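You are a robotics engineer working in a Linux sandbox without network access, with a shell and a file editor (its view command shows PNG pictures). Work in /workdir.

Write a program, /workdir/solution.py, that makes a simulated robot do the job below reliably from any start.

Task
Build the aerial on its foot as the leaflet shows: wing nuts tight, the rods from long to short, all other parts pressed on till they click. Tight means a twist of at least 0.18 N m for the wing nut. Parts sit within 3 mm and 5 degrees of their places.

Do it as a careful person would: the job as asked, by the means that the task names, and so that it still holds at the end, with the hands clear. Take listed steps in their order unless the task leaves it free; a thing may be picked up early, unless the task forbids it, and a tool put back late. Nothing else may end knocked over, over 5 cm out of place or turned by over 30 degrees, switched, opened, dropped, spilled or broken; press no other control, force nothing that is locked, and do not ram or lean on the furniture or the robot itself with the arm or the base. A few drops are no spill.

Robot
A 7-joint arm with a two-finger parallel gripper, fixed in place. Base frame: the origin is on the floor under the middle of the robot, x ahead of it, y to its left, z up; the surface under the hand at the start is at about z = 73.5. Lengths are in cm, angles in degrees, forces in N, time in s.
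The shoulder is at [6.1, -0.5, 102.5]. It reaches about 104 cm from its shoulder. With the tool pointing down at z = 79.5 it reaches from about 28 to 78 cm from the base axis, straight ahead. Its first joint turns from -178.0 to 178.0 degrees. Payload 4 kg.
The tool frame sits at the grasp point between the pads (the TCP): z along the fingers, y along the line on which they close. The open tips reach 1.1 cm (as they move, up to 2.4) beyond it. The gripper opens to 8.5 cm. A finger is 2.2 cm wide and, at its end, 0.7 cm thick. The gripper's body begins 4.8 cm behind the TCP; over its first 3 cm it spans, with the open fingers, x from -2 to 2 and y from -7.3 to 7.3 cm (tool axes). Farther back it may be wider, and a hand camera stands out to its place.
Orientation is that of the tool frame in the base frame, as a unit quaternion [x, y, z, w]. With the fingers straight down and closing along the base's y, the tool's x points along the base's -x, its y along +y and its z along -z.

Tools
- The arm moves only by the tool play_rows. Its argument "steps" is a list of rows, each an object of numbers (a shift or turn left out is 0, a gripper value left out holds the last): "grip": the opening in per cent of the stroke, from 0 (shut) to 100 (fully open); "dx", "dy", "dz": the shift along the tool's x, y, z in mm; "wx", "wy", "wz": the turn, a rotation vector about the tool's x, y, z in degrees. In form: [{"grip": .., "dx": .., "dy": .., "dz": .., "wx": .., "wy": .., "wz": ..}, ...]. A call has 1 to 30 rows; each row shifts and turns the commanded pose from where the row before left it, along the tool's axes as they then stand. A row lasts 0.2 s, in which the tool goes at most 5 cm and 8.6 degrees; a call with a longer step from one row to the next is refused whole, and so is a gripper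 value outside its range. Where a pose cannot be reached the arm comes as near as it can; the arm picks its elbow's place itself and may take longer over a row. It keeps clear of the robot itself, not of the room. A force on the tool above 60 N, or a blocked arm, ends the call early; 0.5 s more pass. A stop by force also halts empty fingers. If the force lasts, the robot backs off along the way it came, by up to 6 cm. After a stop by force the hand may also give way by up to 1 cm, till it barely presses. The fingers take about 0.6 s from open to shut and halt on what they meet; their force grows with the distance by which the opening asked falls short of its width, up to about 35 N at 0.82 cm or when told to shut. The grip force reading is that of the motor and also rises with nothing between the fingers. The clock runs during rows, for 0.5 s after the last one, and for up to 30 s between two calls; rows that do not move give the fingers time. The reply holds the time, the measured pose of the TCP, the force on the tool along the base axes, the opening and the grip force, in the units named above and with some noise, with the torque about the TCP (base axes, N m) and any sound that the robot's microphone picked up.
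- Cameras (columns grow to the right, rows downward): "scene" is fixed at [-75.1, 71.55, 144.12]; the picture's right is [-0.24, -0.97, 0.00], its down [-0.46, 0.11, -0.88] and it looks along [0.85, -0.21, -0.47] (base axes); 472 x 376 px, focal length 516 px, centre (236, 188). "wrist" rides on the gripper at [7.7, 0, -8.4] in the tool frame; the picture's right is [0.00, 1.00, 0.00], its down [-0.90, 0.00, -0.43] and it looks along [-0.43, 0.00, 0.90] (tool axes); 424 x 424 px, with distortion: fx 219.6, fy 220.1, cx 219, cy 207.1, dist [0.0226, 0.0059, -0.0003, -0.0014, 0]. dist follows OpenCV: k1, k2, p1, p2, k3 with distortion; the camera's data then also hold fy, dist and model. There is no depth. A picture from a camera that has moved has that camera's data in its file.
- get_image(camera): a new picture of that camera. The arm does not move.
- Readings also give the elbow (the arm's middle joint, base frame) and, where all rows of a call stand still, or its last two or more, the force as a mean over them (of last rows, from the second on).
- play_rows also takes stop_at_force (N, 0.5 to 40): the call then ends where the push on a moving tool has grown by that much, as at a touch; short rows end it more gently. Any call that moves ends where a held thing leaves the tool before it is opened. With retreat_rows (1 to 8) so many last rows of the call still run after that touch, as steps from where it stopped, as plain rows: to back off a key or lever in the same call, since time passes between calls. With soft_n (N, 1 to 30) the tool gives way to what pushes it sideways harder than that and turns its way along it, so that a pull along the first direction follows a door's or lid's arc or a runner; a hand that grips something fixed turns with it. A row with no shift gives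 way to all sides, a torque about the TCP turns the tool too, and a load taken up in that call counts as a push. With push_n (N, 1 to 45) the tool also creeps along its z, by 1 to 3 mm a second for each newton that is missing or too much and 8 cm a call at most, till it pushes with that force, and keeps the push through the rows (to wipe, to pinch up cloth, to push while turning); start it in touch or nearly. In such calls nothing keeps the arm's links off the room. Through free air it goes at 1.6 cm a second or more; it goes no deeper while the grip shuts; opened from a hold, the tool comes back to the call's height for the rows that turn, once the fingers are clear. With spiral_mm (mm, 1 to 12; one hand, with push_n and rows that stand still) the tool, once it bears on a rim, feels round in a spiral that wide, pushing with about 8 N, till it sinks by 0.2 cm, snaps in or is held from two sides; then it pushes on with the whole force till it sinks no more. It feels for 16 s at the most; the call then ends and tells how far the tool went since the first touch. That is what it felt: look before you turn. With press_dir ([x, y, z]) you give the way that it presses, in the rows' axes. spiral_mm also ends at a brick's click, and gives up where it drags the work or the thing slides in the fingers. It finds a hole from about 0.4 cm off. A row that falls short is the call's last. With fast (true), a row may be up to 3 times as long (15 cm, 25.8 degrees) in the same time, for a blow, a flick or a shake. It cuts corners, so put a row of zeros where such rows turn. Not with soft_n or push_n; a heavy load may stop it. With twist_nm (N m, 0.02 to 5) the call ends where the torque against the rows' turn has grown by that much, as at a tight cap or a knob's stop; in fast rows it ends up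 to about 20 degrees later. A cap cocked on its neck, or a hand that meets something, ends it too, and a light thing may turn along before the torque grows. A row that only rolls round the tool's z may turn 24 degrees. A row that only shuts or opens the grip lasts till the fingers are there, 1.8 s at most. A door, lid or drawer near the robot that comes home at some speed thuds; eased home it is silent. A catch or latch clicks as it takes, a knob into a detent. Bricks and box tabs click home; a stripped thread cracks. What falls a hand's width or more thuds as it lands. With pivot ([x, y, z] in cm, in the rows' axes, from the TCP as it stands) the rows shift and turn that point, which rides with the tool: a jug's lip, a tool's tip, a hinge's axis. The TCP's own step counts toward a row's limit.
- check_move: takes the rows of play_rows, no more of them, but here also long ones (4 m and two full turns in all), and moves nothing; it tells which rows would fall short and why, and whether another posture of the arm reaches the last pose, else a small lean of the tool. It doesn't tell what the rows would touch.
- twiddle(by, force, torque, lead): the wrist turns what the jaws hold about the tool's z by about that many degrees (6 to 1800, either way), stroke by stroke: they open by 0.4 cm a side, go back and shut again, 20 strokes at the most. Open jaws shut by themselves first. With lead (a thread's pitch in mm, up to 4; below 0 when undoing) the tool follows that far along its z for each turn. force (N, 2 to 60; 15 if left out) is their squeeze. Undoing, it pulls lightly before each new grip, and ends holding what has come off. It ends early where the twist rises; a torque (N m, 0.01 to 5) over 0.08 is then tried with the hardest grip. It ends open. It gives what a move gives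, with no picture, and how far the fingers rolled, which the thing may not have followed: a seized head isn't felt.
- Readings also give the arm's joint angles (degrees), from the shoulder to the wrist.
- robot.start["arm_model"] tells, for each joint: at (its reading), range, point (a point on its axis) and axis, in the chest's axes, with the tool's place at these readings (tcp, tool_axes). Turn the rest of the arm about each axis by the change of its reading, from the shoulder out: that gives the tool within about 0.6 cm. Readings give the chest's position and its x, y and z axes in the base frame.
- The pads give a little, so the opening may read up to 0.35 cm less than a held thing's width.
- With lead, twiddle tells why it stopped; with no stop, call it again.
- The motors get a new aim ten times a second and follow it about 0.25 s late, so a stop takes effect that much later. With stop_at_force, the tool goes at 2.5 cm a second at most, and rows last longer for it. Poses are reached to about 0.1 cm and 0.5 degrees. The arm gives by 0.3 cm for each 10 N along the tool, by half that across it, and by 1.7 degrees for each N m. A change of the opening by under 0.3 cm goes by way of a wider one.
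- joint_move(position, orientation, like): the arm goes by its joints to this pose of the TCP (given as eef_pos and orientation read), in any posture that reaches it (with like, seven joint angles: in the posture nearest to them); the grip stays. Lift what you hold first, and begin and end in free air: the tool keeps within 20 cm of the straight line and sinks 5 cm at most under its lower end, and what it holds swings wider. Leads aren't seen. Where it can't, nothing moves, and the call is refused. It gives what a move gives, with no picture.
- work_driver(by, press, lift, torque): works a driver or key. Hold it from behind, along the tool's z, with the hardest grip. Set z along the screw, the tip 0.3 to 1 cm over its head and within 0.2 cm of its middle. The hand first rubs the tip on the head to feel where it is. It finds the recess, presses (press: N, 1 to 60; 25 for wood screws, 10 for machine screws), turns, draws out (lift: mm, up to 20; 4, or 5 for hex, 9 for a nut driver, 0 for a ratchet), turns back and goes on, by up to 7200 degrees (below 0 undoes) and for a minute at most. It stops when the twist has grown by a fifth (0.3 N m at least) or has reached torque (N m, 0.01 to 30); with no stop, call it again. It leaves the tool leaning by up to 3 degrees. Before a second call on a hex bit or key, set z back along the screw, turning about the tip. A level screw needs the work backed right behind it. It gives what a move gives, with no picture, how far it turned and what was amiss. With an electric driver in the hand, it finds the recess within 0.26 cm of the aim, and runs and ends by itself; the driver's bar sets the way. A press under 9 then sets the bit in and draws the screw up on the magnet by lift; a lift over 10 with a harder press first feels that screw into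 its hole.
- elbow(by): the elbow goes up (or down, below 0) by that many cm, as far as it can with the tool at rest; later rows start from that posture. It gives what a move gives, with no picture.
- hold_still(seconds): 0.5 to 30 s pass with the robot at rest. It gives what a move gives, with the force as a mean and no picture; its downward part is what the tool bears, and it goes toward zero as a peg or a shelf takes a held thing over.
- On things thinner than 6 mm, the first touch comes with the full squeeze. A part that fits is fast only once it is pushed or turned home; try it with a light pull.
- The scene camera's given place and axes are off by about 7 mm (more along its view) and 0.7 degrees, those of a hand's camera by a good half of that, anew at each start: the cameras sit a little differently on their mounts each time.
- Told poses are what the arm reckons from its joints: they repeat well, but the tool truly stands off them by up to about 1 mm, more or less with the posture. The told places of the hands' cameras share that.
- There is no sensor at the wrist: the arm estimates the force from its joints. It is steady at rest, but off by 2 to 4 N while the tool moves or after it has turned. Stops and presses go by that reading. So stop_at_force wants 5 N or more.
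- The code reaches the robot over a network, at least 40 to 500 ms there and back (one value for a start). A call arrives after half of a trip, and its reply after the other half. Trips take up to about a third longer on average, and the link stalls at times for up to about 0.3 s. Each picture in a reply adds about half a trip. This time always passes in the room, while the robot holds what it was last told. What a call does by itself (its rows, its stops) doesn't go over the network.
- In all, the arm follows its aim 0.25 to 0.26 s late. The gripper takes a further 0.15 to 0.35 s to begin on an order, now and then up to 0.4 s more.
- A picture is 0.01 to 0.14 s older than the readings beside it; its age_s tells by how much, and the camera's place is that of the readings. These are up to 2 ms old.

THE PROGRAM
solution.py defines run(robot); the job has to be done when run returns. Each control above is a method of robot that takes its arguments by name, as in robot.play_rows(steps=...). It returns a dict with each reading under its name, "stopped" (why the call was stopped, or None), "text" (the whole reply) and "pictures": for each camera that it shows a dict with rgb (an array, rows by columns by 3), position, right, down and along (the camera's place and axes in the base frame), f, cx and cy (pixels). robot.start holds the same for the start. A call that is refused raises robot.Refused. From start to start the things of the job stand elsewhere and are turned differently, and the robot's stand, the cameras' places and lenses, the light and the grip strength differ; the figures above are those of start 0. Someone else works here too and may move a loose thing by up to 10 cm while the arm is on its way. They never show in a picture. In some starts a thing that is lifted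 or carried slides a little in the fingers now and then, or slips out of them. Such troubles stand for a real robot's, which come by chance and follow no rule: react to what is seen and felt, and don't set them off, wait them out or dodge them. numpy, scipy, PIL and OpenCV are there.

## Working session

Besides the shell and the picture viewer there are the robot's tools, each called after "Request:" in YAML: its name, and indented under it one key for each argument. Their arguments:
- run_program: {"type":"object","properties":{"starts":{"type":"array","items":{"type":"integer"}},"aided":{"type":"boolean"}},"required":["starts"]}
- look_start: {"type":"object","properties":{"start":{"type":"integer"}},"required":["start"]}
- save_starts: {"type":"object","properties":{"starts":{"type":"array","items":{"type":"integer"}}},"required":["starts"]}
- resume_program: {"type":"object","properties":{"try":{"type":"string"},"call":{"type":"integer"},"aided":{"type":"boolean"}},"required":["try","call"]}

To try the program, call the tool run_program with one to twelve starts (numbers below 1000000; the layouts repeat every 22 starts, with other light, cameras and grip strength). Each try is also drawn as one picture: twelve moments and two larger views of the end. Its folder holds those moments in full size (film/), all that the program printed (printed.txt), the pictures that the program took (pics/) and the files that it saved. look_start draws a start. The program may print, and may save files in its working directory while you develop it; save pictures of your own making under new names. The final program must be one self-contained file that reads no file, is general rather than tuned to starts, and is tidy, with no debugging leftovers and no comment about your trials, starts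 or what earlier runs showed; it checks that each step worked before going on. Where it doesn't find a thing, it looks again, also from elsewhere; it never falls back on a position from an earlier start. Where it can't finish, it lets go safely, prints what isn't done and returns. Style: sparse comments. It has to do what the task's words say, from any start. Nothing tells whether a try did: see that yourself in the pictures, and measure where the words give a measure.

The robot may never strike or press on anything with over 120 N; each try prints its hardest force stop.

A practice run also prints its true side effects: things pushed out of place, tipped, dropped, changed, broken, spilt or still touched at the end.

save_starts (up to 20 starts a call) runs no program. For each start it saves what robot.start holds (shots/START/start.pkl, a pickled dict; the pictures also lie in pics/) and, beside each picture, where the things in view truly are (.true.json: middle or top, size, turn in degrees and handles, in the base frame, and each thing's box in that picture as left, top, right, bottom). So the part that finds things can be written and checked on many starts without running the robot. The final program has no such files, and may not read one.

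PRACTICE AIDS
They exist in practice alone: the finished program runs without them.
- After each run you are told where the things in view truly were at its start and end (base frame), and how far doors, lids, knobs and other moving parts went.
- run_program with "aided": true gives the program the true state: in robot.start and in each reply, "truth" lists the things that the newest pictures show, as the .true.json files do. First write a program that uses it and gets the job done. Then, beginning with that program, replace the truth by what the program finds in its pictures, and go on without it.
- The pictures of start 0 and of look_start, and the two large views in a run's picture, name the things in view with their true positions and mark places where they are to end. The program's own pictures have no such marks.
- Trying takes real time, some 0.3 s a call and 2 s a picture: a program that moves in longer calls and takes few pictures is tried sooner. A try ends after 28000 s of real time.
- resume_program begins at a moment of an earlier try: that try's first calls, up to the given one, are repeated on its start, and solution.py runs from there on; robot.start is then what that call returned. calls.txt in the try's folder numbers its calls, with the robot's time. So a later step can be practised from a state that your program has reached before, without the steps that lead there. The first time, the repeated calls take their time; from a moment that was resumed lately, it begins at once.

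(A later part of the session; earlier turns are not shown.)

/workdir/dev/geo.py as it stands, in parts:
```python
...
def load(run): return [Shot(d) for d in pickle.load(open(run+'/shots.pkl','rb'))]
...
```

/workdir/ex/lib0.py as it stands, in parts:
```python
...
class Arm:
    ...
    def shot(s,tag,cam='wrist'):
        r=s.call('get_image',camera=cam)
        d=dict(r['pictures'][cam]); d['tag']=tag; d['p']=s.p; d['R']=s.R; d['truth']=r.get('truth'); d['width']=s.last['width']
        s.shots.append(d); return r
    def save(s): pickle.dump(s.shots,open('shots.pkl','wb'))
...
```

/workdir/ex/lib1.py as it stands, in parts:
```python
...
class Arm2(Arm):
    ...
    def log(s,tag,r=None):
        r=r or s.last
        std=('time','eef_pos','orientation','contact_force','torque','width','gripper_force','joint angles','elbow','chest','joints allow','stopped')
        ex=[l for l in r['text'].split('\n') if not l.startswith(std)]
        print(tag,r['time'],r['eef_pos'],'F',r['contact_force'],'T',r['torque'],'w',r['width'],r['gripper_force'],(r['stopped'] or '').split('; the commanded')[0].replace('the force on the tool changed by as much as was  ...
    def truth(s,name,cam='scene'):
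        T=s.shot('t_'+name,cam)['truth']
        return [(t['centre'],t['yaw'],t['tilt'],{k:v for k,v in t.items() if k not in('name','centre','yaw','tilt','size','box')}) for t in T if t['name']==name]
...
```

```bash
cd /workdir; cat > dev/c2.py <<'E'
import pickle,cv2,numpy as np
rows=[]
for r,c in (('015_start8',[76,-2.9,74.6]),('015_start20',[66.3,-4,74.6]),('015_start9',[70.8,25.1,75.7])):
    row=[]
    for s in pickle.load(open('runs/'+r+'/shots.pkl','rb')):
        if not s['tag'].startswith('rod'): continue
        q=np.array([s['right'],s['down'],s['along']])@(np.array(c)-s['position']); u=q[:2]/q[2]*s['f']+[s['cx'],s['cy']]
        im=cv2.getRectSubPix(np.ascontiguousarray(s['rgb'][:,:,::-1]),(80,80),tuple(u.round()+.5))
        row.append(cv2.resize((255*(im/255)**.6).astype(np.uint8),None,fx=3,fy=3,interpolation=cv2.INTER_CUBIC))
    rows.append(np.hstack(row))
row=[]
for s in pickle.load(open('runs/005_start0/shots.pkl','rb')):
    q=np.array([s['right'],s['down'],s['along']])@(np.array([39.2,61.3,75.5])-s['position']); u=q[:2]/q[2]*s['f']+[s['cx'],s['cy']]-[5,2]
    if s['tag'].startswith(('nut','balun_53','balun_-37','cover_-11')):
        im=cv2.getRectSubPix(np.ascontiguousarray(s['rgb'][:,:,::-1]),(60,60),tuple(u.round()+.5))
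        row.append(cv2.resize((255*(im/255)**.6).astype(np.uint8),None,fx=4,fy=4,interpolation=cv2.INTER_CUBIC))
rows.append(np.hstack(row[2:9]))
row=[]
for s in pickle.load(open('runs/015_start20/shots.pkl','rb')):
    if s['tag'] in('bal_pre','bal_over','bal_on','bal_on2','dip_over','dip_on','dip_on2'): row.append(cv2.resize(s['rgb'][170:330,139:299,::-1],(240,240),interpolation=cv2.INTER_CUBIC))
rows.append(np.hstack(row))
cv2.imwrite('v/a.png',np.vstack(rows))
E
python3 dev/c2.py
```

```text
Traceback (most recent call last):
  File "/workdir/dev/c2.py", line 22, in <module>
    cv2.imwrite('v/a.png',np.vstack(rows))
                          ~~~~~~~~~^^^^^^
ValueError: all the input array dimensions except for the concatenation axis must match exactly, but along dimension 1, the array at index 0 has size 1680 and the array at index 4 has size 240
```

View /workdir/v/a.png

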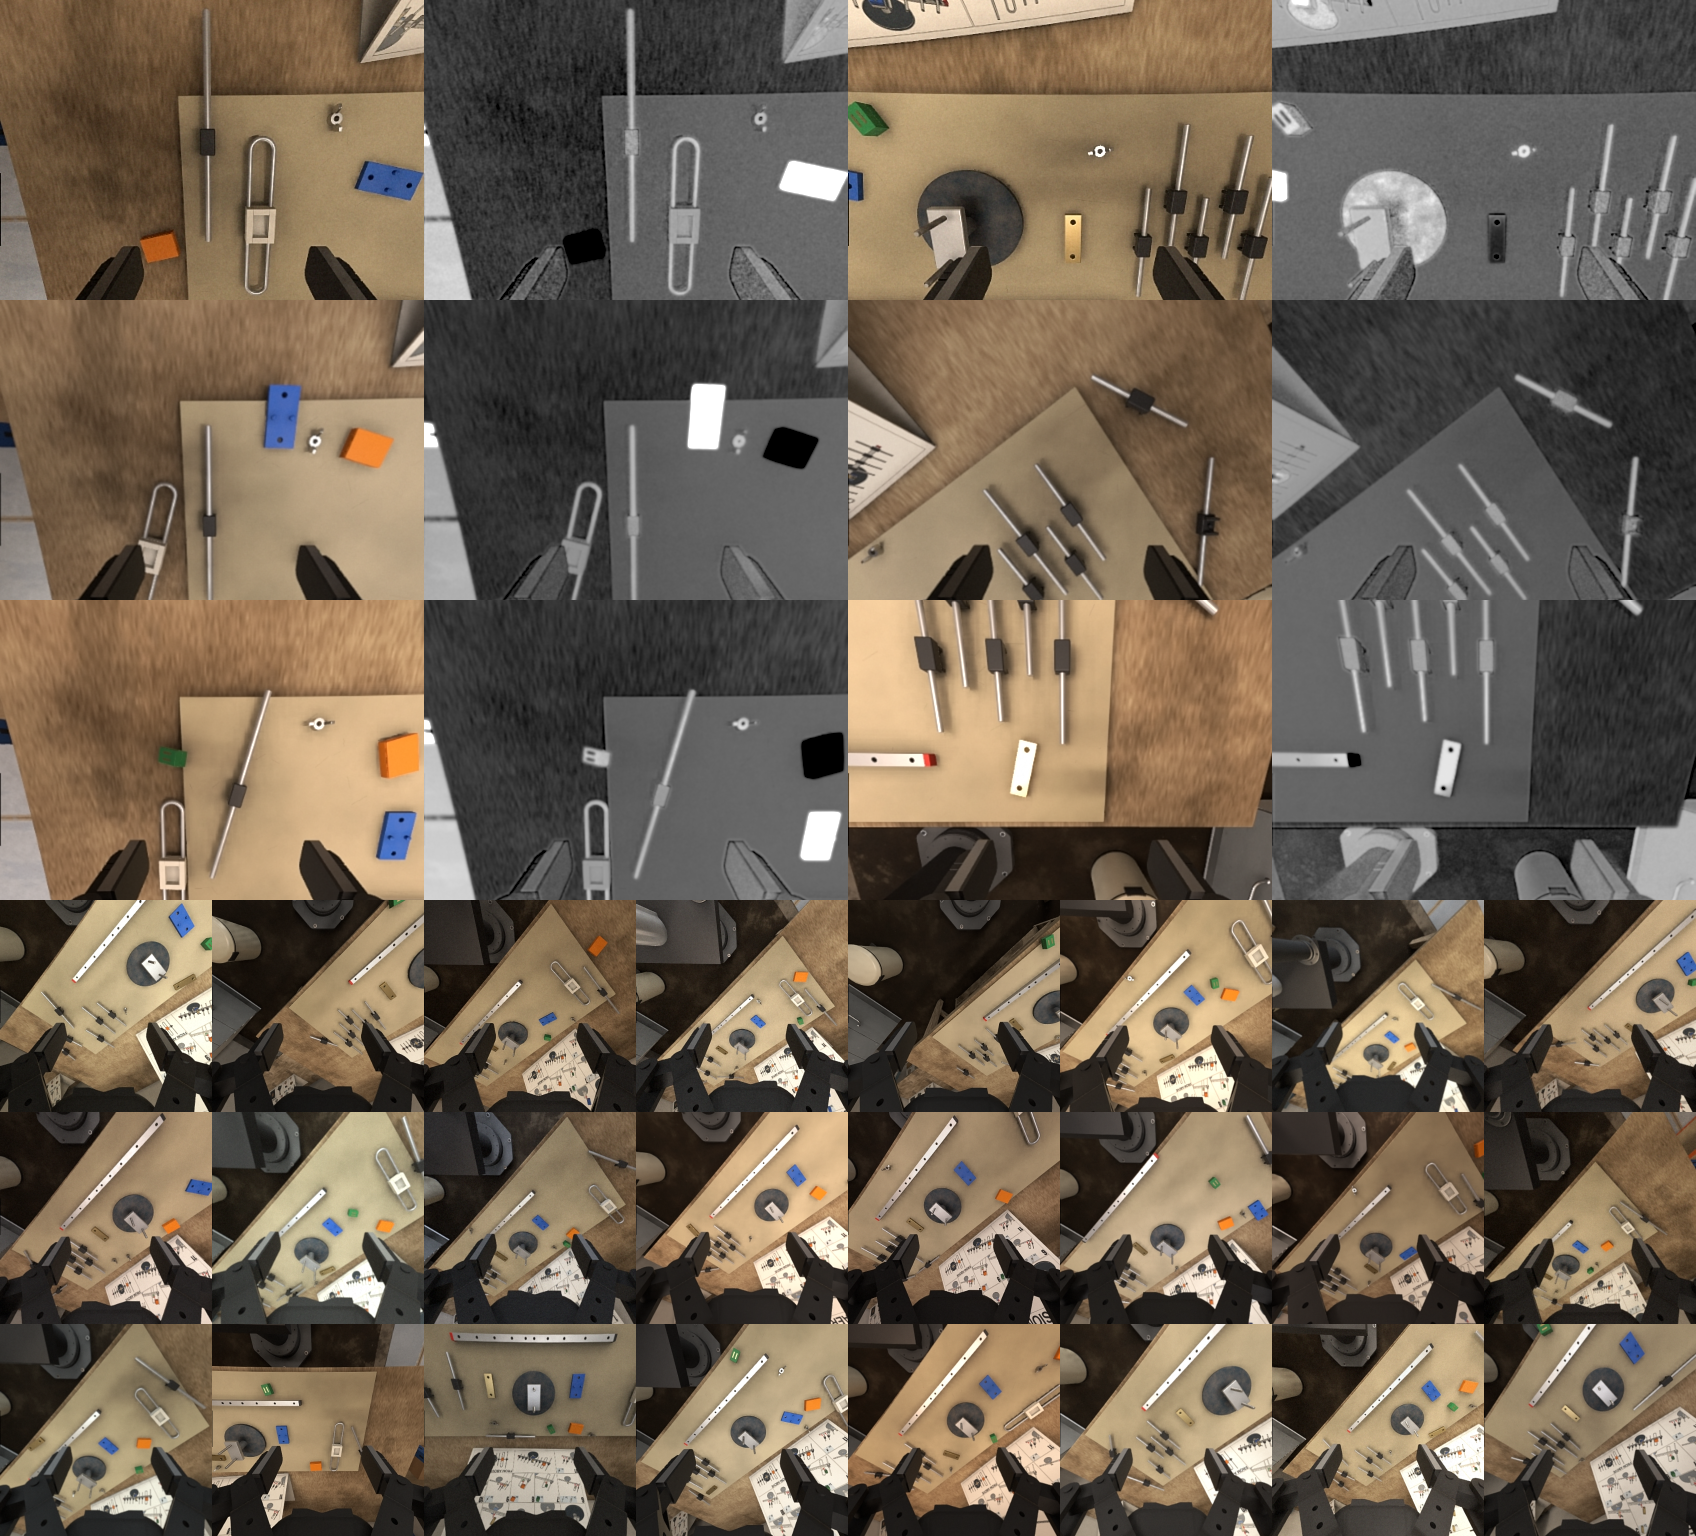

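```bash
cd /workdir; sed -i "s/if s\['tag'\] in('bal_pre'.*'dip_on2'):/if s['tag'].endswith(('bal_pre','_over','_on','_on2')):/" dev/c2.py; rm v/a.png; python3 dev/c2.py
```

```text
(no output)
```

View /workdir/v/a.png

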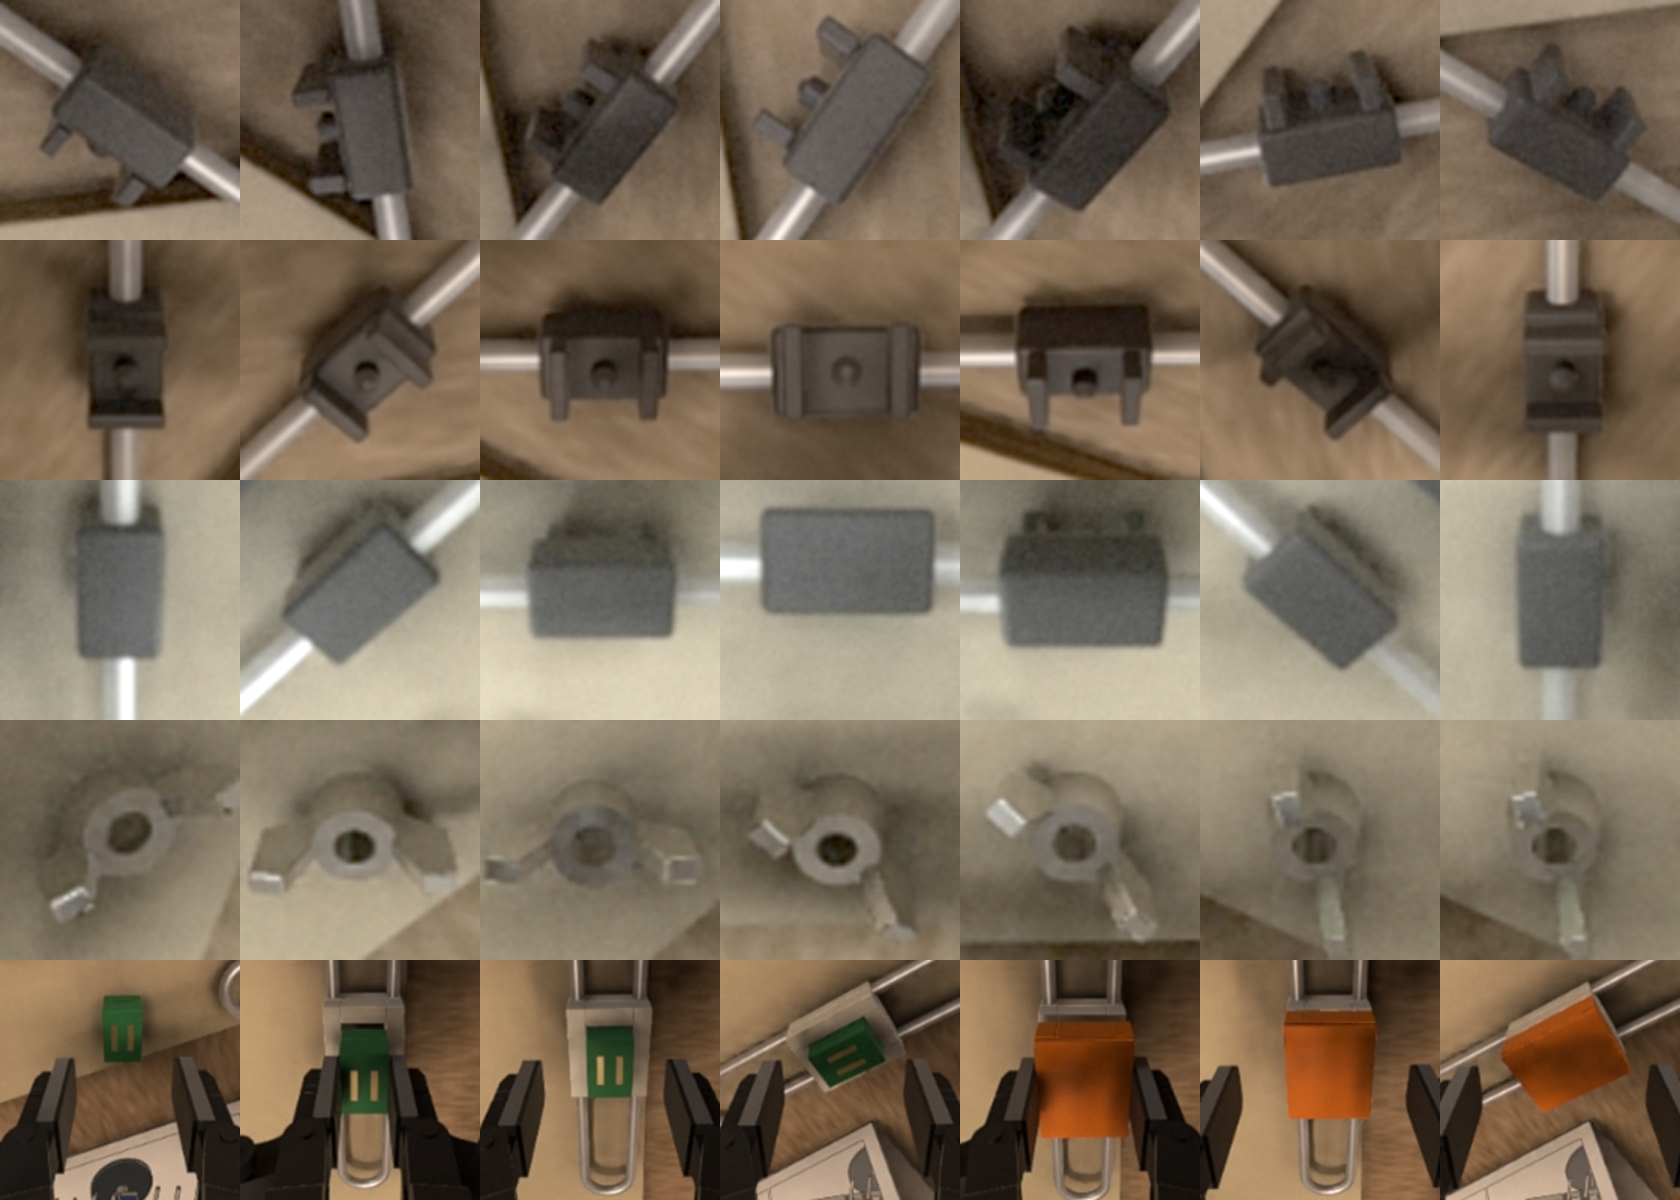

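```bash
mkdir -p /workdir/src; cd /workdir; cat > src/a_geo.py <<'E'
"""Builds the television aerial on its foot, by the wrist camera and by touch.

Lengths are in cm, angles in degrees. A pose is a 4x4 matrix; a box is the 4x4
matrix that maps the cube [-1, 1]^3 onto it.
"""
import itertools

import cv2
import numpy as np
from numpy.linalg import inv, norm
from scipy.spatial.transform import Rotation

X, Y, Z = np.eye(3)
CUBE = np.array(list(itertools.product((-1., 1.), repeat=3)))


# ---------------------------------------------------------------- geometry

def pose(place=(0, 0, 0), rotation=(0, 0, 0)):
    T = np.eye(4)
    T[:3, :3] = cv2.Rodrigues(np.radians(np.asarray(rotation, float)))[0]
    T[:3, 3] = place
    return T


def turn(rotation):
    return pose(rotation=rotation)


def moved_to(T, place):
    T = T.copy()
    T[:3, 3] = place
    return T


def apply(T, points):
    return np.asarray(points) @ T[:3, :3].T + T[:3, 3]


def unit(v):
    return v / np.maximum(norm(v, axis=-1, keepdims=True), 1e-9)


def rotation_of(T):
    return Rotation.from_matrix(T[:3, :3]).as_rotvec(degrees=True)


def angle(a, b):
    return np.degrees(np.arctan2(norm(np.cross(a, b)), np.dot(a, b)))


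def swing(a, b):
    """The shortest turn from direction a to direction b, as a rotation vector."""
    return unit(np.cross(a, b)) * angle(a, b)


def bearing(v):
    return np.degrees(np.arctan2(v[1], v[0]))


def wrap(a, period=360):
    return (a + period / 2) % period - period / 2


def apart(A, B):
    return norm(A[:3, 3] - B[:3, 3]), norm(rotation_of(inv(A) @ B))


def between(A, B, share):
    T = A @ turn(rotation_of(inv(A) @ B) * share)
    return moved_to(T, A[:3, 3] + (B[:3, 3] - A[:3, 3]) * share)


def box(low, high):
    low, high = np.array(low, float), np.array(high, float)
    return pose((low + high) / 2) @ np.diag([*abs(high - low) / 2, 1])


def bar(a, b, half_x, half_y):
    a, b = np.array(a, float), np.array(b, float)
    return pose((a + b) / 2, swing(Z, b - a)) @ np.diag([half_x, half_y, norm(b - a) / 2, 1])


def joined(groups):
    return np.concatenate([np.zeros((0, 4, 4)), *groups])


def corners(boxes):
    return np.vstack([apply(b, CUBE) for b in boxes])


def crossings(eye, points, boxes):
    """Where each line of sight enters each box: 0 at the eye, 1 at the point, inf if never."""
    B = inv(boxes)
    start = (B[:, :3, :3] @ eye + B[:, :3, 3])[:, :, None]
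    step = B[:, :3, :3] @ (points - eye).T + 1e-12
    a, b = (-1 - start) / step, (1 - start) / step
    near, far = np.minimum(a, b).max(1), np.maximum(a, b).min(1)
    return np.where((near < far) & (far > 0), near, np.inf)


def gap(first, second, most=3.):
    """The clearance between two sets of boxes, by separating axes."""
    spread = [abs(b[:, :3, :3]).sum(2) for b in (first, second)]
    offset = first[:, None, :3, 3] - second[None, :, :3, 3]
    i, j = np.nonzero((abs(offset) - spread[0][:, None] - spread[1][None]).max(2) < most)
    if not len(i):
        return most
    a, b = first[i, :3, :3].swapaxes(1, 2), second[j, :3, :3].swapaxes(1, 2)
    sides = np.concatenate([a, b], 1)
    mixed = np.cross(unit(a)[:, :, None], unit(b)[:, None]).reshape(-1, 9, 3) + 1e-7
    axes = unit(np.concatenate([sides, mixed], 1))
    room = abs(axes @ offset[i, j, :, None])[..., 0] - abs(axes @ sides.swapaxes(1, 2)).sum(2)
    return min(room.max(1).min(), most)


# ---------------------------------------------------------------- shapes

def samples(points, along, face1, face2, radius=0., sharp=False):
    """Rows of edge points. Sharp edges show against their own part too."""
    columns = np.broadcast_arrays(points, along, face1, face2)
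    return np.hstack([*columns, np.tile([radius, sharp], (len(points), 1))])


def spaced(a, b, step):
    count = max(1, round(norm(b - a) / step))
    return a + (b - a) * ((np.arange(count) + .5) / count)[:, None]


def circle(count, axis=Z):
    t = np.arange(count) * 2 * np.pi / count
    return apply(turn(swing(Z, axis)), np.c_[np.cos(t), np.sin(t), 0 * t])


def block(low, high, step=.4, sharp=False):
    B, edges = box(low, high), []
    for d, a, b in ((X, Y, Z), (Y, Z, X), (Z, X, Y)):
        for m, n in itertools.product((a, -a), (b, -b)):
            edges.append(samples(spaced(*apply(B, [m + n - d, m + n + d]), step), d, m, n, 0, sharp))
    return edges, [B]


def tube(path, radius, step=.6, sharp=False, ends=8):
    path, edges, solids = np.array(path, float), [], []
    for a, b in zip(path, path[1:]):
        edges += [samples(spaced(a, b, step), unit(b - a), 0, 0, r, sharp) for r in (radius, -radius)]
        solids.append(bar(a, b, .68 * radius, .68 * radius))
    for end, inner in (path[:2], path[:-3:-1]) if ends else ():
        axis = unit(end - inner)
        out = circle(ends, axis)
        edges.append(samples(end + radius * out, np.cross(axis, out), axis, out, 0, sharp))
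    return edges, solids


def disc(radius, height, count, sharp=False):
    edges, _ = tube([0 * Z, height * Z], radius, sharp=sharp, ends=count)
    slab = box((-.96 * radius, -.26 * radius, 0), (.96 * radius, .26 * radius, height))
    return edges, [turn(a * Z) @ slab for a in range(0, 180, 30)]


def ring(centre, radius, face=Z, count=10):
    out = circle(count, face)
    return [samples(centre + radius * out, np.cross(face, out), face, face, 0, True)], []


def patch(x0, y0, x1, y1, z, face=Z, step=.4):
    c = np.array([(x0, y0, z), (x1, y0, z), (x1, y1, z), (x0, y1, z), (x0, y0, z)], float)
    return [samples(spaced(a, b, step), unit(b - a), face, face, 0, True) for a, b in zip(c, c[1:])], []


def bores(places, radius, height):
    return [ring((x, y, z), radius, face) for x, y in places for z, face in ((height, Z), (0, -Z))]


def solid(*boxes):
    return [], list(boxes)


class Shape:
    def __init__(self, *pieces):
        self.edges = np.vstack([e for edges, _ in pieces for e in edges])
        self.solids = np.array([b for _, solids in pieces for b in solids])
        self.corners = corners(self.solids)
        self.middle = self.solids[0, :3, 3]


SIDES = (-1, 1)
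STUDS = [(0, -2.5), (0, 2.5)]
BOOM_HOLES = [(u, 0) for u in (-20, -14.2, -8.8, -4.6, -1.1, 1.1, 4.6, 9, 13.4, 17.8)]


def clip_legs(half):
    return [block((-half, s * .8, 0), (half, s * 1.1, .8), .3) for s in SIDES]


def rod_shape(length, ends=8):
    return Shape(block((-.9, -1.5, .8), (.9, 1.5, 2.2), .3), *clip_legs(.9),
                 tube([(0, -length / 2, 1.5), (0, length / 2, 1.5)], .35, ends=ends))


def loop_path(side):
    t = np.linspace(0, np.pi, 9)
    bend = np.c_[1.3 * np.cos(t), side * (9.1 + 1.3 * np.sin(t)), 1.3 + 0 * t]
    return [(1.3, side * 2.4, 1.3), *bend, (-1.3, side * 2.4, 1.3)]


FOOT = Shape(disc(6.7, 1., 64), block((-1.7, -3.4, 6.), (1.7, 3.4, 6.6), sharp=True),
             solid(box((-1, -1, 1), (1, 1, 6))),
             *[tube([(x, y, 6.8), (x, y, 10.8)], .29, .4, True) for x, y in STUDS])
SADDLE = Shape(block((-1.8, -3.5, 0), (1.8, 3.5, .8)), *bores(STUDS, .34, .8),
               solid(box((-1.35, -.25, .8), (1.35, .25, 1.5))))
BOOM = Shape(block((-22.07, -.75, 0), (19.93, .75, 1.5), 1.5, True), *bores(BOOM_HOLES, .3, 1.5),
             patch(19.3, -.75, 19.93, .75, 1.5), patch(-22.07, -.75, -21.44, .75, 1.5))
PLATE = Shape(block((-1.1, -3.5, 0), (1.1, 3.5, .9), sharp=True), *bores(STUDS, .33, .9))
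NUT = Shape(solid(box((-.42, -.42, 0), (.42, .42, 1))), ring(Z, .3, count=16), ring(Z, .6, count=16),
            *[patch(s * 1.1, -.18, s * 1.5, .18, 1.8, step=.2) for s in SIDES],
            solid(*[box((s * 1.1, -.17, .8), (s * 1.5, .17, 1.8)) for s in SIDES]))
DIPOLE = Shape(block((-1.8, -2.3, .8), (1.8, 2.3, 2.5), sharp=True), *clip_legs(1.8),
               patch(-1, -1.5, 1, 1.5, 2.5), *[tube(loop_path(s), .3, ends=0) for s in SIDES])
BALUN = Shape(block((-.95, -1.45, 0), (.95, 1.45, 2), .3),
              *[patch(s * .25, -.8, s * .55, .8, 2) for s in SIDES])
COVER = Shape(block((-1.8, -2.3, 0), (1.8, 2.3, 1.5)))
E
cat > src/b_see.py <<'E'


# ---------------------------------------------------------------- pictures

class Camera:
    """What is learned about the wrist camera: its true seat and the board's colour."""

    def __init__(self):
        self.seat = np.zeros(6)
        self.white = np.array([165., 145., 110.], np.float32)


def tones(rgb, light):
    """Brightness, blueness and greenness; on the board the last two are 0 in any shade."""
    r, g, b = np.moveaxis(rgb, -1, 0)
    return np.stack([(r + g + b) / 3, b - r, 1.2 * g - .6 * (r + b)], -1) / (light[..., None] + .1)


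def blur(image, sigma):
    return cv2.GaussianBlur(image, (0, 0), sigma)


def sample(image, pixels, mode=cv2.INTER_LINEAR):
    pixels = pixels.astype(np.float32)
    return cv2.remap(image, pixels[..., 0], pixels[..., 1], mode, borderMode=cv2.BORDER_REPLICATE)


class Shot:
    def __init__(self, picture, camera, hand):
        self.camera, self.hand = camera, hand
        self.focal = np.array([picture['f'], picture.get('fy', picture['f'])])
        self.centre = np.array([picture['cx'], picture['cy']])
        self.size = np.array(picture['rgb'].shape[1::-1])
        K = np.r_[np.c_[np.diag(self.focal), self.centre], [Z]]
        lens = np.array(picture.get('dist', np.zeros(5)), float)
        maps = cv2.initUndistortRectifyMap(K, lens, None, K, tuple(self.size), cv2.CV_32FC1)
        self.rgb = sample(picture['rgb'].astype(np.float32), np.dstack(maps), cv2.INTER_CUBIC).clip(0)
        self.told = pose(picture['position'])
        axes = np.c_[picture['right'], picture['down'], picture['along']]
        self.told[:3, :3] = Rotation.from_matrix(axes).as_matrix()
        self._grain = None

    @property
    def place(self):
        return self.told @ pose(self.camera.seat[:3], self.camera.seat[3:])

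    def project(self, points, place=None):
        q = apply(inv(self.place if place is None else place), points)
        return q[..., :2] / np.maximum(q[..., 2:], .1) * self.focal + self.centre

    def sees(self, points, blockers=()):
        pixels = self.project(points)
        seen = ((pixels > 8) & (pixels < self.size - 9)).all(1)
        boxes = joined([self.hand, *blockers])
        seen[seen] = (crossings(self.place[:3, 3], points[seen], boxes) > .995).all(0)
        return seen

    def at_height(self, point, z):
        eye = self.place[:3, 3]
        return eye + (point - eye) * (z - eye[2]) / (point[2] - eye[2])

    def from_above(self, z, half, step):
        """Points of the level plane at z round the camera's aim, and the tones seen there."""
        centre = self.at_height(apply(self.place, Z - .2 * Y), z)
        u, v = np.meshgrid(*[np.arange(-half, half, step)] * 2)
        points = centre + np.stack([u, v, 0 * u], -1)
        rgb = sample(self.rgb, self.project(points)) / self.camera.white
        tone = tones(rgb, rgb.mean(2))
        tone[..., 0] = np.log(rgb.mean(2) + .1)
        return points, tone

    @property
    def grain(self):
        """Edge direction at each pixel, as a doubled angle of length 0 to 1."""
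        if self._grain is None:
            rgb = blur(self.rgb, .9) / self.camera.white
            tone = tones(rgb, rgb.mean(2))
            tone[..., 0] = .25 * np.log(rgb.mean(2) + .1)
            gy, gx = np.gradient(tone, axis=(0, 1))
            self._grain = ((gx + 1j * gy) ** 2).sum(2) / ((gx * gx + gy * gy).sum(2) + .035 ** 2)
        return self._grain


class Outline:
    """The edge points of a shape that a shot shows, with their pixels and normals."""

    def __init__(self, shape, T, shot, blockers=()):
        e = shape.edges
        eye = apply(inv(T), shot.place[:3, 3])
        ray = eye - e[:, :3]
        facing = [(e[:, k:k + 3] * ray).sum(1) > 0 for k in (6, 9)]
        keep = (facing[0] != facing[1]) | (facing[0] & (e[:, 13] > 0)) | (e[:, 12] != 0)
        e, ray = e[keep], ray[keep]
        points = e[:, :3] + e[:, 12:13] * unit(np.cross(e[:, 3:6], ray))
        own = crossings(eye, points + .03 * (e[:, 6:9] + e[:, 9:12]), shape.solids).min(0)
        keep = np.where(e[:, 13] > 0, own > 1, np.isinf(own))
        whole = max(keep.sum(), 1)
        keep[keep] = shot.sees(apply(T, points[keep]), blockers)
        self.shot, self.share = shot, keep.sum() / whole
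        self.points, e = points[keep], e[keep]
        self.shiny = (e[:, 12] != 0) & (e[:, 13] == 0)
        self.pixels = shot.project(apply(T, self.points))
        self.along = unit(shot.project(apply(T, self.points + .01 * e[:, 3:6])) - self.pixels)
        self.normals = self.along[:, ::-1] * (-1, 1)

    def slide(self, reach):
        """The best match over shifts of the whole outline, and that shift in pixels."""
        if len(self.points) < 8:
            return -1., np.zeros(2)
        steps = np.linspace(-reach, reach, 2 * int(reach / 1.5) + 3)
        shifts = np.stack(np.meshgrid(steps, steps), -1).reshape(-1, 2)
        at = np.clip(np.rint(self.pixels + shifts[:, None]).astype(int), 0, self.shot.size - 1)
        match = (self.shot.grain[at[..., 1], at[..., 0]] @ (self.normals @ (1, -1j)) ** 2).real
        return match.max() / (len(self.points) + 8), shifts[match.argmax()]

    def measure(self, reach):
        """Finds the picture's edge near each point: how far off it is and how clear."""
        if not len(self.points):
            self.offset = self.weight = self.support = np.zeros(0)
            return self
        t = np.arange(-reach - 1.5, reach + 1.6, .5)
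        line = self.pixels[:, None] + t[:, None] * self.normals[:, None]
        rgb = sum(sample(self.shot.rgb, line + s * self.along[:, None], cv2.INTER_CUBIC)
                  for s in (-1, 0, 1)).clip(0) / (3 * self.shot.camera.white)
        light = rgb.mean(2)
        tone = tones(rgb, np.where(self.shiny[:, None], light, light.mean(1, keepdims=True)))
        step = norm((tone[:, 4:] - tone[:, :-4]) * (.35, 1, 1), axis=2)
        t = t[3:-3]
        peak = (step[:, 1:-1] >= step[:, 2:]) & (step[:, 1:-1] >= step[:, :-2])
        k = (step[:, 1:-1] * peak * np.exp(-(t / reach) ** 2)).argmax(1)
        i = np.arange(len(k))
        a, b, c = step[i, k], step[i, k + 1], step[i, k + 2]
        self.offset = t[k] + .25 * np.clip((a - c) / np.minimum(a - 2 * b + c, -1e-6), -1, 1)
        self.weight = peak[i, k] * b ** 3 / (b ** 3 + .06 ** 3)
        self.support = self.weight * np.exp(-.5 * (self.offset / .9) ** 2)
        return self

    def slopes(self, project):
        """How the points move across their edges with each of project's six arguments."""
        base = project(np.zeros(6))
        return np.stack([((project(1e-3 * d) - base) * self.normals).sum(1) * 1e3 for d in np.eye(6)], 1)


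def nudged(T, x, pivot):
    """T shifted by x[:3] and turned by x[3:] about the pivot, along the pivot's axes."""
    return pivot @ pose(x[:3], x[3:]) @ inv(pivot) @ T


def robust_step(slopes, offset, weight, x, slack, scale):
    step = np.zeros(len(x))
    for _ in range(5):
        w = weight / (1 + ((offset - slopes @ step) / scale) ** 2)
        step = np.linalg.solve((slopes.T * w) @ slopes + np.diag(slack ** -2.),
                               slopes.T @ (w * offset) - x / slack ** 2)
    return step


FLAT = np.array([2, 2, .01, .03, .03, 20])
LEVEL = np.array([2, 2, .3, .03, .03, 20])
FREE = np.array([2, 2, .5, 8, 8, 20])


class Fit:
    """Fits a shape to its edges in some shots. slack says how far the guess may be off."""

    def __init__(self, shape, guess, shots, slack=FLAT, blockers=(), reaches=(4, 3, 2, 2), axes=None):
        pivot = moved_to(np.eye(4) if axes is None else axes, apply(guess, shape.middle))
        x, T = np.zeros(6), guess
        for reach in reaches:
            lines = [Outline(shape, T, s, blockers).measure(reach) for s in shots]
            slopes = [o.slopes(lambda d: o.shot.project(apply(nudged(guess, x + d, pivot), o.points)))
                      for o in lines]
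            x = x + robust_step(np.vstack(slopes), np.hstack([o.offset for o in lines]),
                                np.hstack([o.weight for o in lines]), x, slack, reach / 4)
            T = nudged(guess, x, pivot)
        self.lines = [Outline(shape, T, s, blockers).measure(2) for s in shots]
        support = np.hstack([o.support for o in self.lines])
        self.shape, self.pose = shape, T
        self.score = support.sum() / (len(support) + 4)
        self.evidence = (support - .45).sum()


def slid(shape, T, shot, reach, blockers=()):
    """The match and pose of a shape after its best level shift of up to reach."""
    outline = Outline(shape, T, shot, blockers)
    middle = apply(T, outline.points.mean(0) if len(outline.points) else shape.middle)
    depth = max(apply(inv(shot.place), middle)[2], 5)
    match, shift = outline.slide(reach * shot.focal[0] / depth)
    there = shot.at_height(middle + shot.place[:3, :2] @ (shift / shot.focal * depth), middle[2])
    return match, pose(there - middle) @ T


def calibrate(camera, sightings):
    """Adjusts the camera's seat till all views of some level things agree.

    Each sighting is a pose and the fitted outlines of one thing. Returns the poses.
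    """
    count = len(sightings)
    slack = np.r_[[.4] * 6, np.tile(FLAT * (1, 1, .3, 1, 1, 1), count)]
    x = np.r_[camera.seat, np.zeros(6 * count)]

    def placed(k, d=0):
        T = sightings[k][0]
        return nudged(T, x[6 * k + 6:6 * k + 12] + d, pose(T[:3, 3]))

    for scale in (8, 3, 1, .5):
        slopes, offsets, weights = [], [], []
        for k, (_, lines) in enumerate(sightings):
            for o in lines:
                points = apply(placed(k), o.points)
                J = np.zeros((len(points), len(x)))
                J[:, :6] = o.slopes(lambda d: o.shot.project(points, o.shot.place @ pose(d[:3], d[3:])))
                J[:, 6 * k + 6:6 * k + 12] = o.slopes(lambda d: o.shot.project(apply(placed(k, d), o.points)))
                slopes.append(J)
                offsets.append(o.offset + ((o.pixels - o.shot.project(points)) * o.normals).sum(1))
                weights.append(o.weight)
        x = x + robust_step(np.vstack(slopes), np.hstack(offsets), np.hstack(weights), x, slack, scale)
        camera.seat = x[:6]
    return [placed(k) for k in range(count)]
E
cat > dev/util.py <<'E'
import pickle,os,sys,time
os.environ['OMP_NUM_THREADS']='1';os.environ['OPENBLAS_NUM_THREADS']='1'
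import glob
for f in sorted(glob.glob('/workdir/src/[a-y]_*.py')): exec(compile(open(f).read(),f,'exec'))
np.set_printoptions(precision=3,suppress=True,linewidth=170)
def loadshots(run,cam):
    out=[]
    for d in pickle.load(open('/workdir/runs/'+run+'/shots.pkl','rb')):
        if d['rgb'].shape[0]!=424: continue
        T=pose(d['p']); T[:3,:3]=d['R']
        s=Shot(d,cam,T@hand_boxes(d['width'])); s.tag=d['tag']; s.truth=d['truth']; s.tool=T; s.width=d['width']; out.append(s)
    return out
def tile(ims,cols,out='/workdir/v/a.png'):
    ims=list(ims)
    while len(ims)%cols: ims.append(ims[0]*0)
    cv2.imwrite(out,np.vstack([np.hstack(ims[i:i+cols]) for i in range(0,len(ims),cols)]))
def overlay(o,size=100,px=300,c=None,text='',more=()):
    s=o.shot; z=px/size
    if c is None: c=np.median(o.pixels,0) if len(o.pixels) else np.array([212,212])
    c=np.clip(np.round(c).astype(int)-size//2,0,424-size)
    im=cv2.resize((255*(s.rgb[c[1]:c[1]+size,c[0]:c[0]+size,::-1].clip(0,255)/255)**.7).astype(np.uint8),(px,px),interpolation=cv2.INTER_CUBIC)
    for q in (o,*more):
      for p,w in zip((q.pixels-c+.5)*z-.5,q.support): cv2.circle(im,tuple(int(v) for v in p.round()),1,(0,255,0) if w>.45 else (255,0,255),-1)
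    cv2.putText(im,text or s.tag,(3,14),0,.45,(0,255,255),1)
    return im
E
cat > src/c_arm.py <<'E'


# ---------------------------------------------------------------- arm

def tip(width):
    """How far the fingertips reach beyond the TCP at this opening."""
    return np.sqrt(5.7 ** 2 - (width / 2 - .6) ** 2) - 3.3


def hand_boxes(width):
    """Pads, links, body, camera and wrist, in the tool frame."""
    w, t = width / 2, tip(width)
    boxes = [box((-1.1, s * w, t - 3.8), (1.1, s * (w + .72), t)) for s in SIDES]
    for s in SIDES:
        knuckle = (0, s * (5.6 + .16 * w), -6.4 - .56 * w)
        boxes += [bar((0, s * (w + .6), t - 2), (0, s * (w + 1.9), t - 5.1), .8, .55),
                  bar((0, s * (w + 1.6), t - 4.7), knuckle, 1.4, .75),
                  bar((0, s * (w + .7), t - 4), (0, s * 1.3, -7.7), 1.95, .55)]
    return np.array(boxes + [box((-2, -6.3 - .2 * w, -9.5), (2, 6.3 + .2 * w, -5.8)),
                             box((-3.8, -4.2, -14), (3.8, 4.2, -6.8)),
                             box((-4.6, -4.6, -36), (4.6, 4.6, -14)),
                             pose((7.7, 0, -8.5), -25.5 * Y) @ box((-4.5, -2.6, -3.2), (2.6, 2.6, .4))])
E
cat > dev/t1.py <<'E'
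exec(open('/workdir/dev/util.py').read())
cam=Camera(); cam.seat=np.load('dev/e0.npy')
S=loadshots('006_start0',cam)+loadshots('013_start0',cam)
ims=[]
for s in S:
    if s.tag.startswith('fing') or s.tag in('reflrod_up','dipooop_up'):
        im=(255*(s.rgb[...,::-1].clip(0,255)/255)**.5).astype(np.uint8).copy(); m=np.zeros((424,424),np.uint8)
        u,v=np.meshgrid(np.arange(424),np.arange(424)); P=apply(s.place,np.c_[(np.c_[u.ravel(),v.ravel()]-s.centre)/s.focal,np.ones(424*424)]*30)
        m=(crossings(s.place[:3,3],P,s.hand[:-1]).min(0)<1).reshape(424,424).astype(np.uint8)
        cv2.drawContours(im,cv2.findContours(m,cv2.RETR_LIST,1)[0],-1,(0,255,0),1); ims.append(im[200:])
tile(ims,4)
a=cv2.imread('v/a.png'); b=[cv2.resize(cv2.imread(f)[0:150,220:380],(424,400),interpolation=cv2.INTER_CUBIC) for f in ('shots/0/pics/000_scene.png','shots/8/pics/000_scene.png','shots/11/pics/000_scene.png','shots/18/pics/000_scene.png')]
cv2.imwrite('v/a.png',np.vstack([a,np.hstack(b)]))
E
python3 dev/t1.py; ls runs/015_start20/film
```

```text
00_0s.png
01_13s.png
02_19s.png
03_36s.png
04_48s.png
05_63s.png
06_71s.png
07_84s.png
08_97s.png
09_110s.png
10_116s.png
11_129s.png
```

View /workdir/v/a.png

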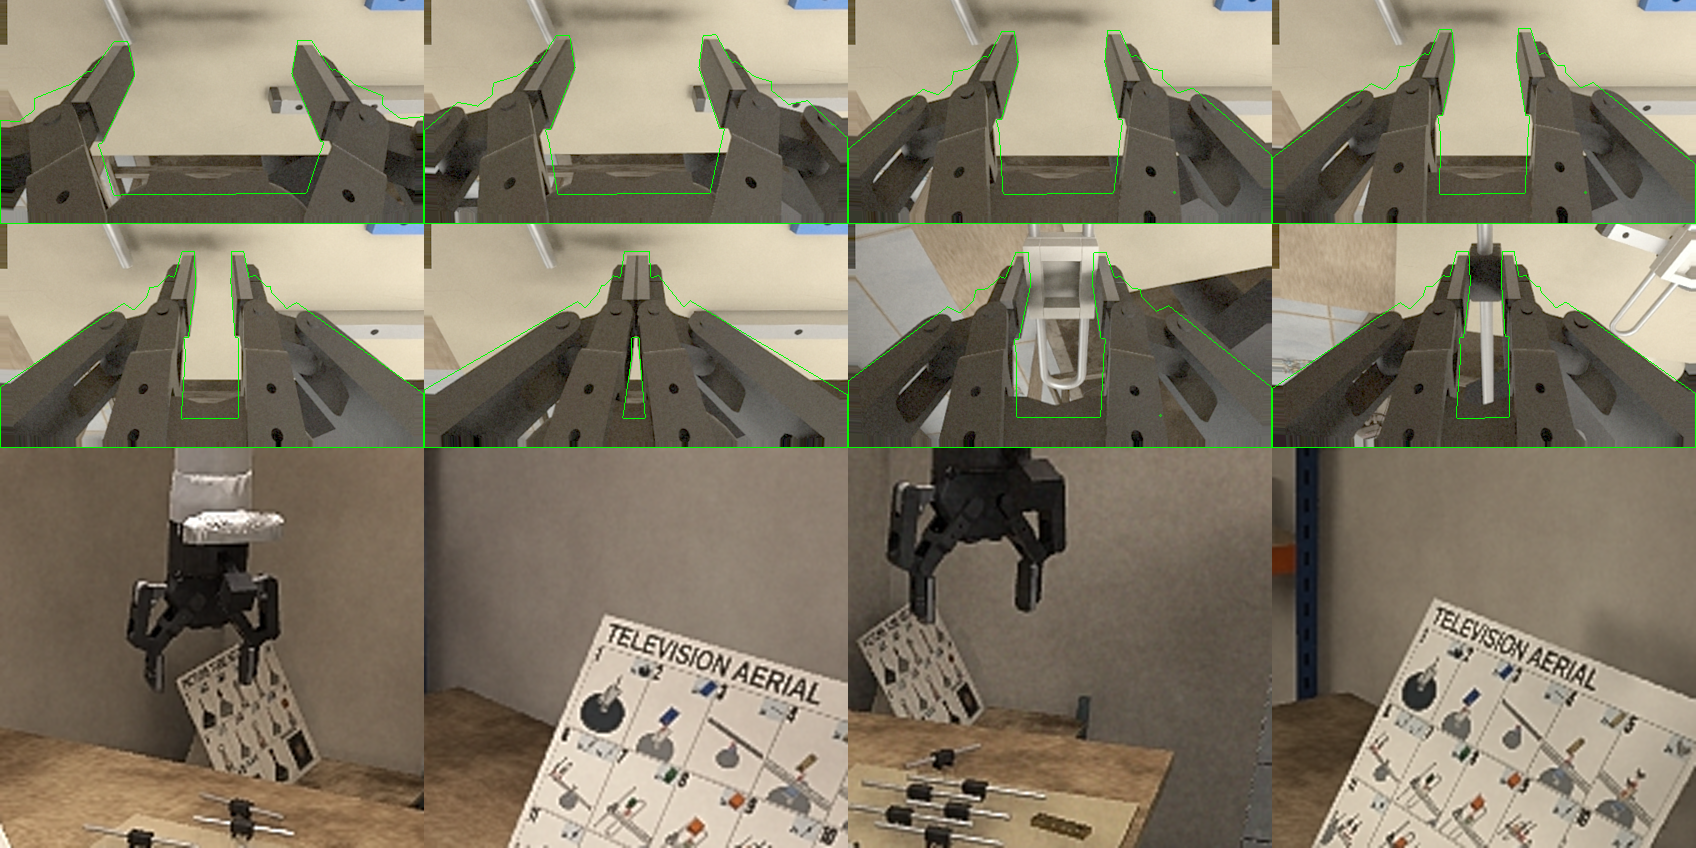

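```bash
cd /workdir; python3 - <<'E'
s=open('src/c_arm.py').read()
a=s.index("    boxes = [box((-1.1")
s=s[:a]+'''    boxes = [box((-1.1, s * w, t - 3.8), (1.1, s * (w + .72), t)) for s in SIDES]
    for s in SIDES:
        knuckle = (0, s * (5.6 + .16 * w), -6.4 - .56 * w)
        boxes += [box((-.8, s * (w + .7), t - 5), (.8, s * (w + 1.45), t - 1)),
                  bar((0, s * (w + 1.6), t - 4.7), knuckle, 1.4, .75),
                  bar((0, s * (w + .7), t - 4), (0, s * 1.3, -7.7), 1.95, .55)]
    return np.array(boxes + [box((-2, -6.3 - .24 * w, -9.5), (2, 6.3 + .24 * w, -5.8)),
                             box((-2, -3, -7), (2, 3, -4.8)),
                             box((-3.8, -4.2, -14), (3.8, 4.2, -6.8)),
                             box((-4.6, -4.6, -36), (4.6, 4.6, -14)),
                             box((4, -4.7, -17.5), (8, 4.7, -13.5)),
                             pose((7.7, 0, -8.5), -25.5 * Y) @ box((-4.5, -2.2, -3), (2.2, 2.2, .4))])
'''
open('src/c_arm.py','w').write(s)
s=open('dev/util.py').read().replace("T@hand_boxes(d['width']))","T@hand_boxes(d['width'])[:-3])"); open('dev/util.py','w').write(s)
E
cat >> dev/util.py <<'E'
SH={'aerial foot':FOOT,'boom saddle':SADDLE,'aerial boom':BOOM,'clamp plate':PLATE,'wing nut':NUT,'dipole loop':DIPOLE,'balun block':BALUN,'dipole cover':COVER,'reflector rod':rod_shape(25),'long director rod':rod_shape(18),'medium director rod':rod_shape(15.5),'short director rod':rod_shape(13)}
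def tpose(t):
    T=pose(t['centre'][:2]+[t['foot_top_z'][0]],t['yaw']*Z)
    return T@pose(1.07*X) if t['name']=='aerial boom' else T
def brief(T): return np.r_[T[:3,3],bearing(T[:3,0]),angle(T[:3,2],Z)].round(2).tolist()
def autocal(cam,S,names=('aerial foot','boom saddle','aerial boom','dipole cover')):
    things={t['name']:tpose(t) for s in S for t in s.truth if t['name'] in names and not t['tilt']}
    for rnd in range(2):
        sight=[]
        for n,T in things.items():
            bl=[things['aerial foot']@FOOT.solids] if n!='aerial foot' and 'aerial foot' in things else []
            lines=[]
            for s in S:
                f=Fit(SH[n],slid(SH[n],T,s,1.2,bl)[1] if rnd==0 else T,[s],LEVEL,bl)
                if f.score>.5 and f.lines[0].share>.3: lines+=f.lines
            sight.append((T,lines))
        things=dict(zip(things,calibrate(cam,sight)))
    return things
E
cat > dev/t2.py <<'E'
exec(open('/workdir/dev/util.py').read())
ims=[]
for run in ('015_start8','015_start20','015_start9'):
  for names in (('aerial foot',),('boom saddle',),('aerial boom',),('aerial foot','boom saddle','aerial boom','dipole cover')):
    cam=Camera(); S=loadshots(run,cam)
    F=tpose(S[0].truth[0]); cam.white=np.median(sample(S[0].rgb,S[0].project(apply(F,circle(40)*9))[None])[0],0)
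    t0=time.time(); th=autocal(cam,S[:4],names); print(run,cam.seat,round(time.time()-t0,1),[brief(T) for T in th.values()][:2])
  np.save('dev/%s.npy'%run,np.r_[cam.seat,cam.white])
  for s in S[1:4]: ims.append(overlay(Outline(FOOT,th['aerial foot'],s).measure(2),140,420))
  ims.append(overlay(Outline(SADDLE,th['boom saddle'],S[2]).measure(2),100,420))
tile(ims,4)
E
python3 dev/t2.py
```

```text
015_start8 [-0.045 -0.126  0.434 -0.027 -0.08  -0.055] 0.2 [[51.9, 37.26, 74.6, -44.24, 0.01]]
015_start8 [ 0.299 -0.083 -0.595 -0.063 -0.68  -0.056] 0.1 [[42.84, 57.05, 74.6, -10.4, 0.0]]
015_start8 [-0.032 -0.128  0.159 -0.101 -0.106  0.026] 0.2 [[42.87, 26.5, 74.6, -44.11, 0.01]]
015_start8 [-0.038 -0.106  0.233 -0.05  -0.111  0.098] 0.4 [[51.89, 37.26, 74.6, -44.32, 0.01], [43.14, 56.34, 74.6, -10.43, 0.0]]
015_start20 [-0.183 -0.167 -0.265 -0.168  0.146  0.089] 0.2 [[39.01, 35.95, 74.6, -44.19, 0.01]]
015_start20 [-0.105 -0.212 -0.838 -0.365 -0.014  0.04 ] 0.2 [[27.39, 43.64, 74.6, -44.25, 0.0]]
015_start20 [-0.184 -0.201 -0.534 -0.294  0.13   0.054] 0.2 [[29.97, 25.18, 74.6, -44.01, 0.01]]
015_start20 [-0.192 -0.176 -0.449 -0.239  0.178 -0.075] 0.5 [[39.0, 35.95, 74.6, -44.03, 0.01], [27.55, 43.48, 74.6, -44.09, 0.0]]
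015_start9 [ 0.069  0.504  0.925  0.252 -0.277  0.01 ] 0.2 [[46.48, 36.57, 74.6, -45.48, 0.01]]
015_start9 [ 0.104  0.374  0.192 -0.18  -0.402 -0.021] 0.2 [[34.94, 44.58, 74.6, -45.52, 0.0]]
015_start9 [ 0.042  0.472  0.661  0.165 -0.212 -0.046] 0.3 [[37.23, 26.0, 74.6, -45.3, 0.0]]
015_start9 [ 0.065  0.514  0.812  0.235 -0.265 -0.034] 0.4 [[46.48, 36.57, 74.6, -45.42, 0.01], [35.22, 44.41, 74.6, -45.4, 0.0]]
```

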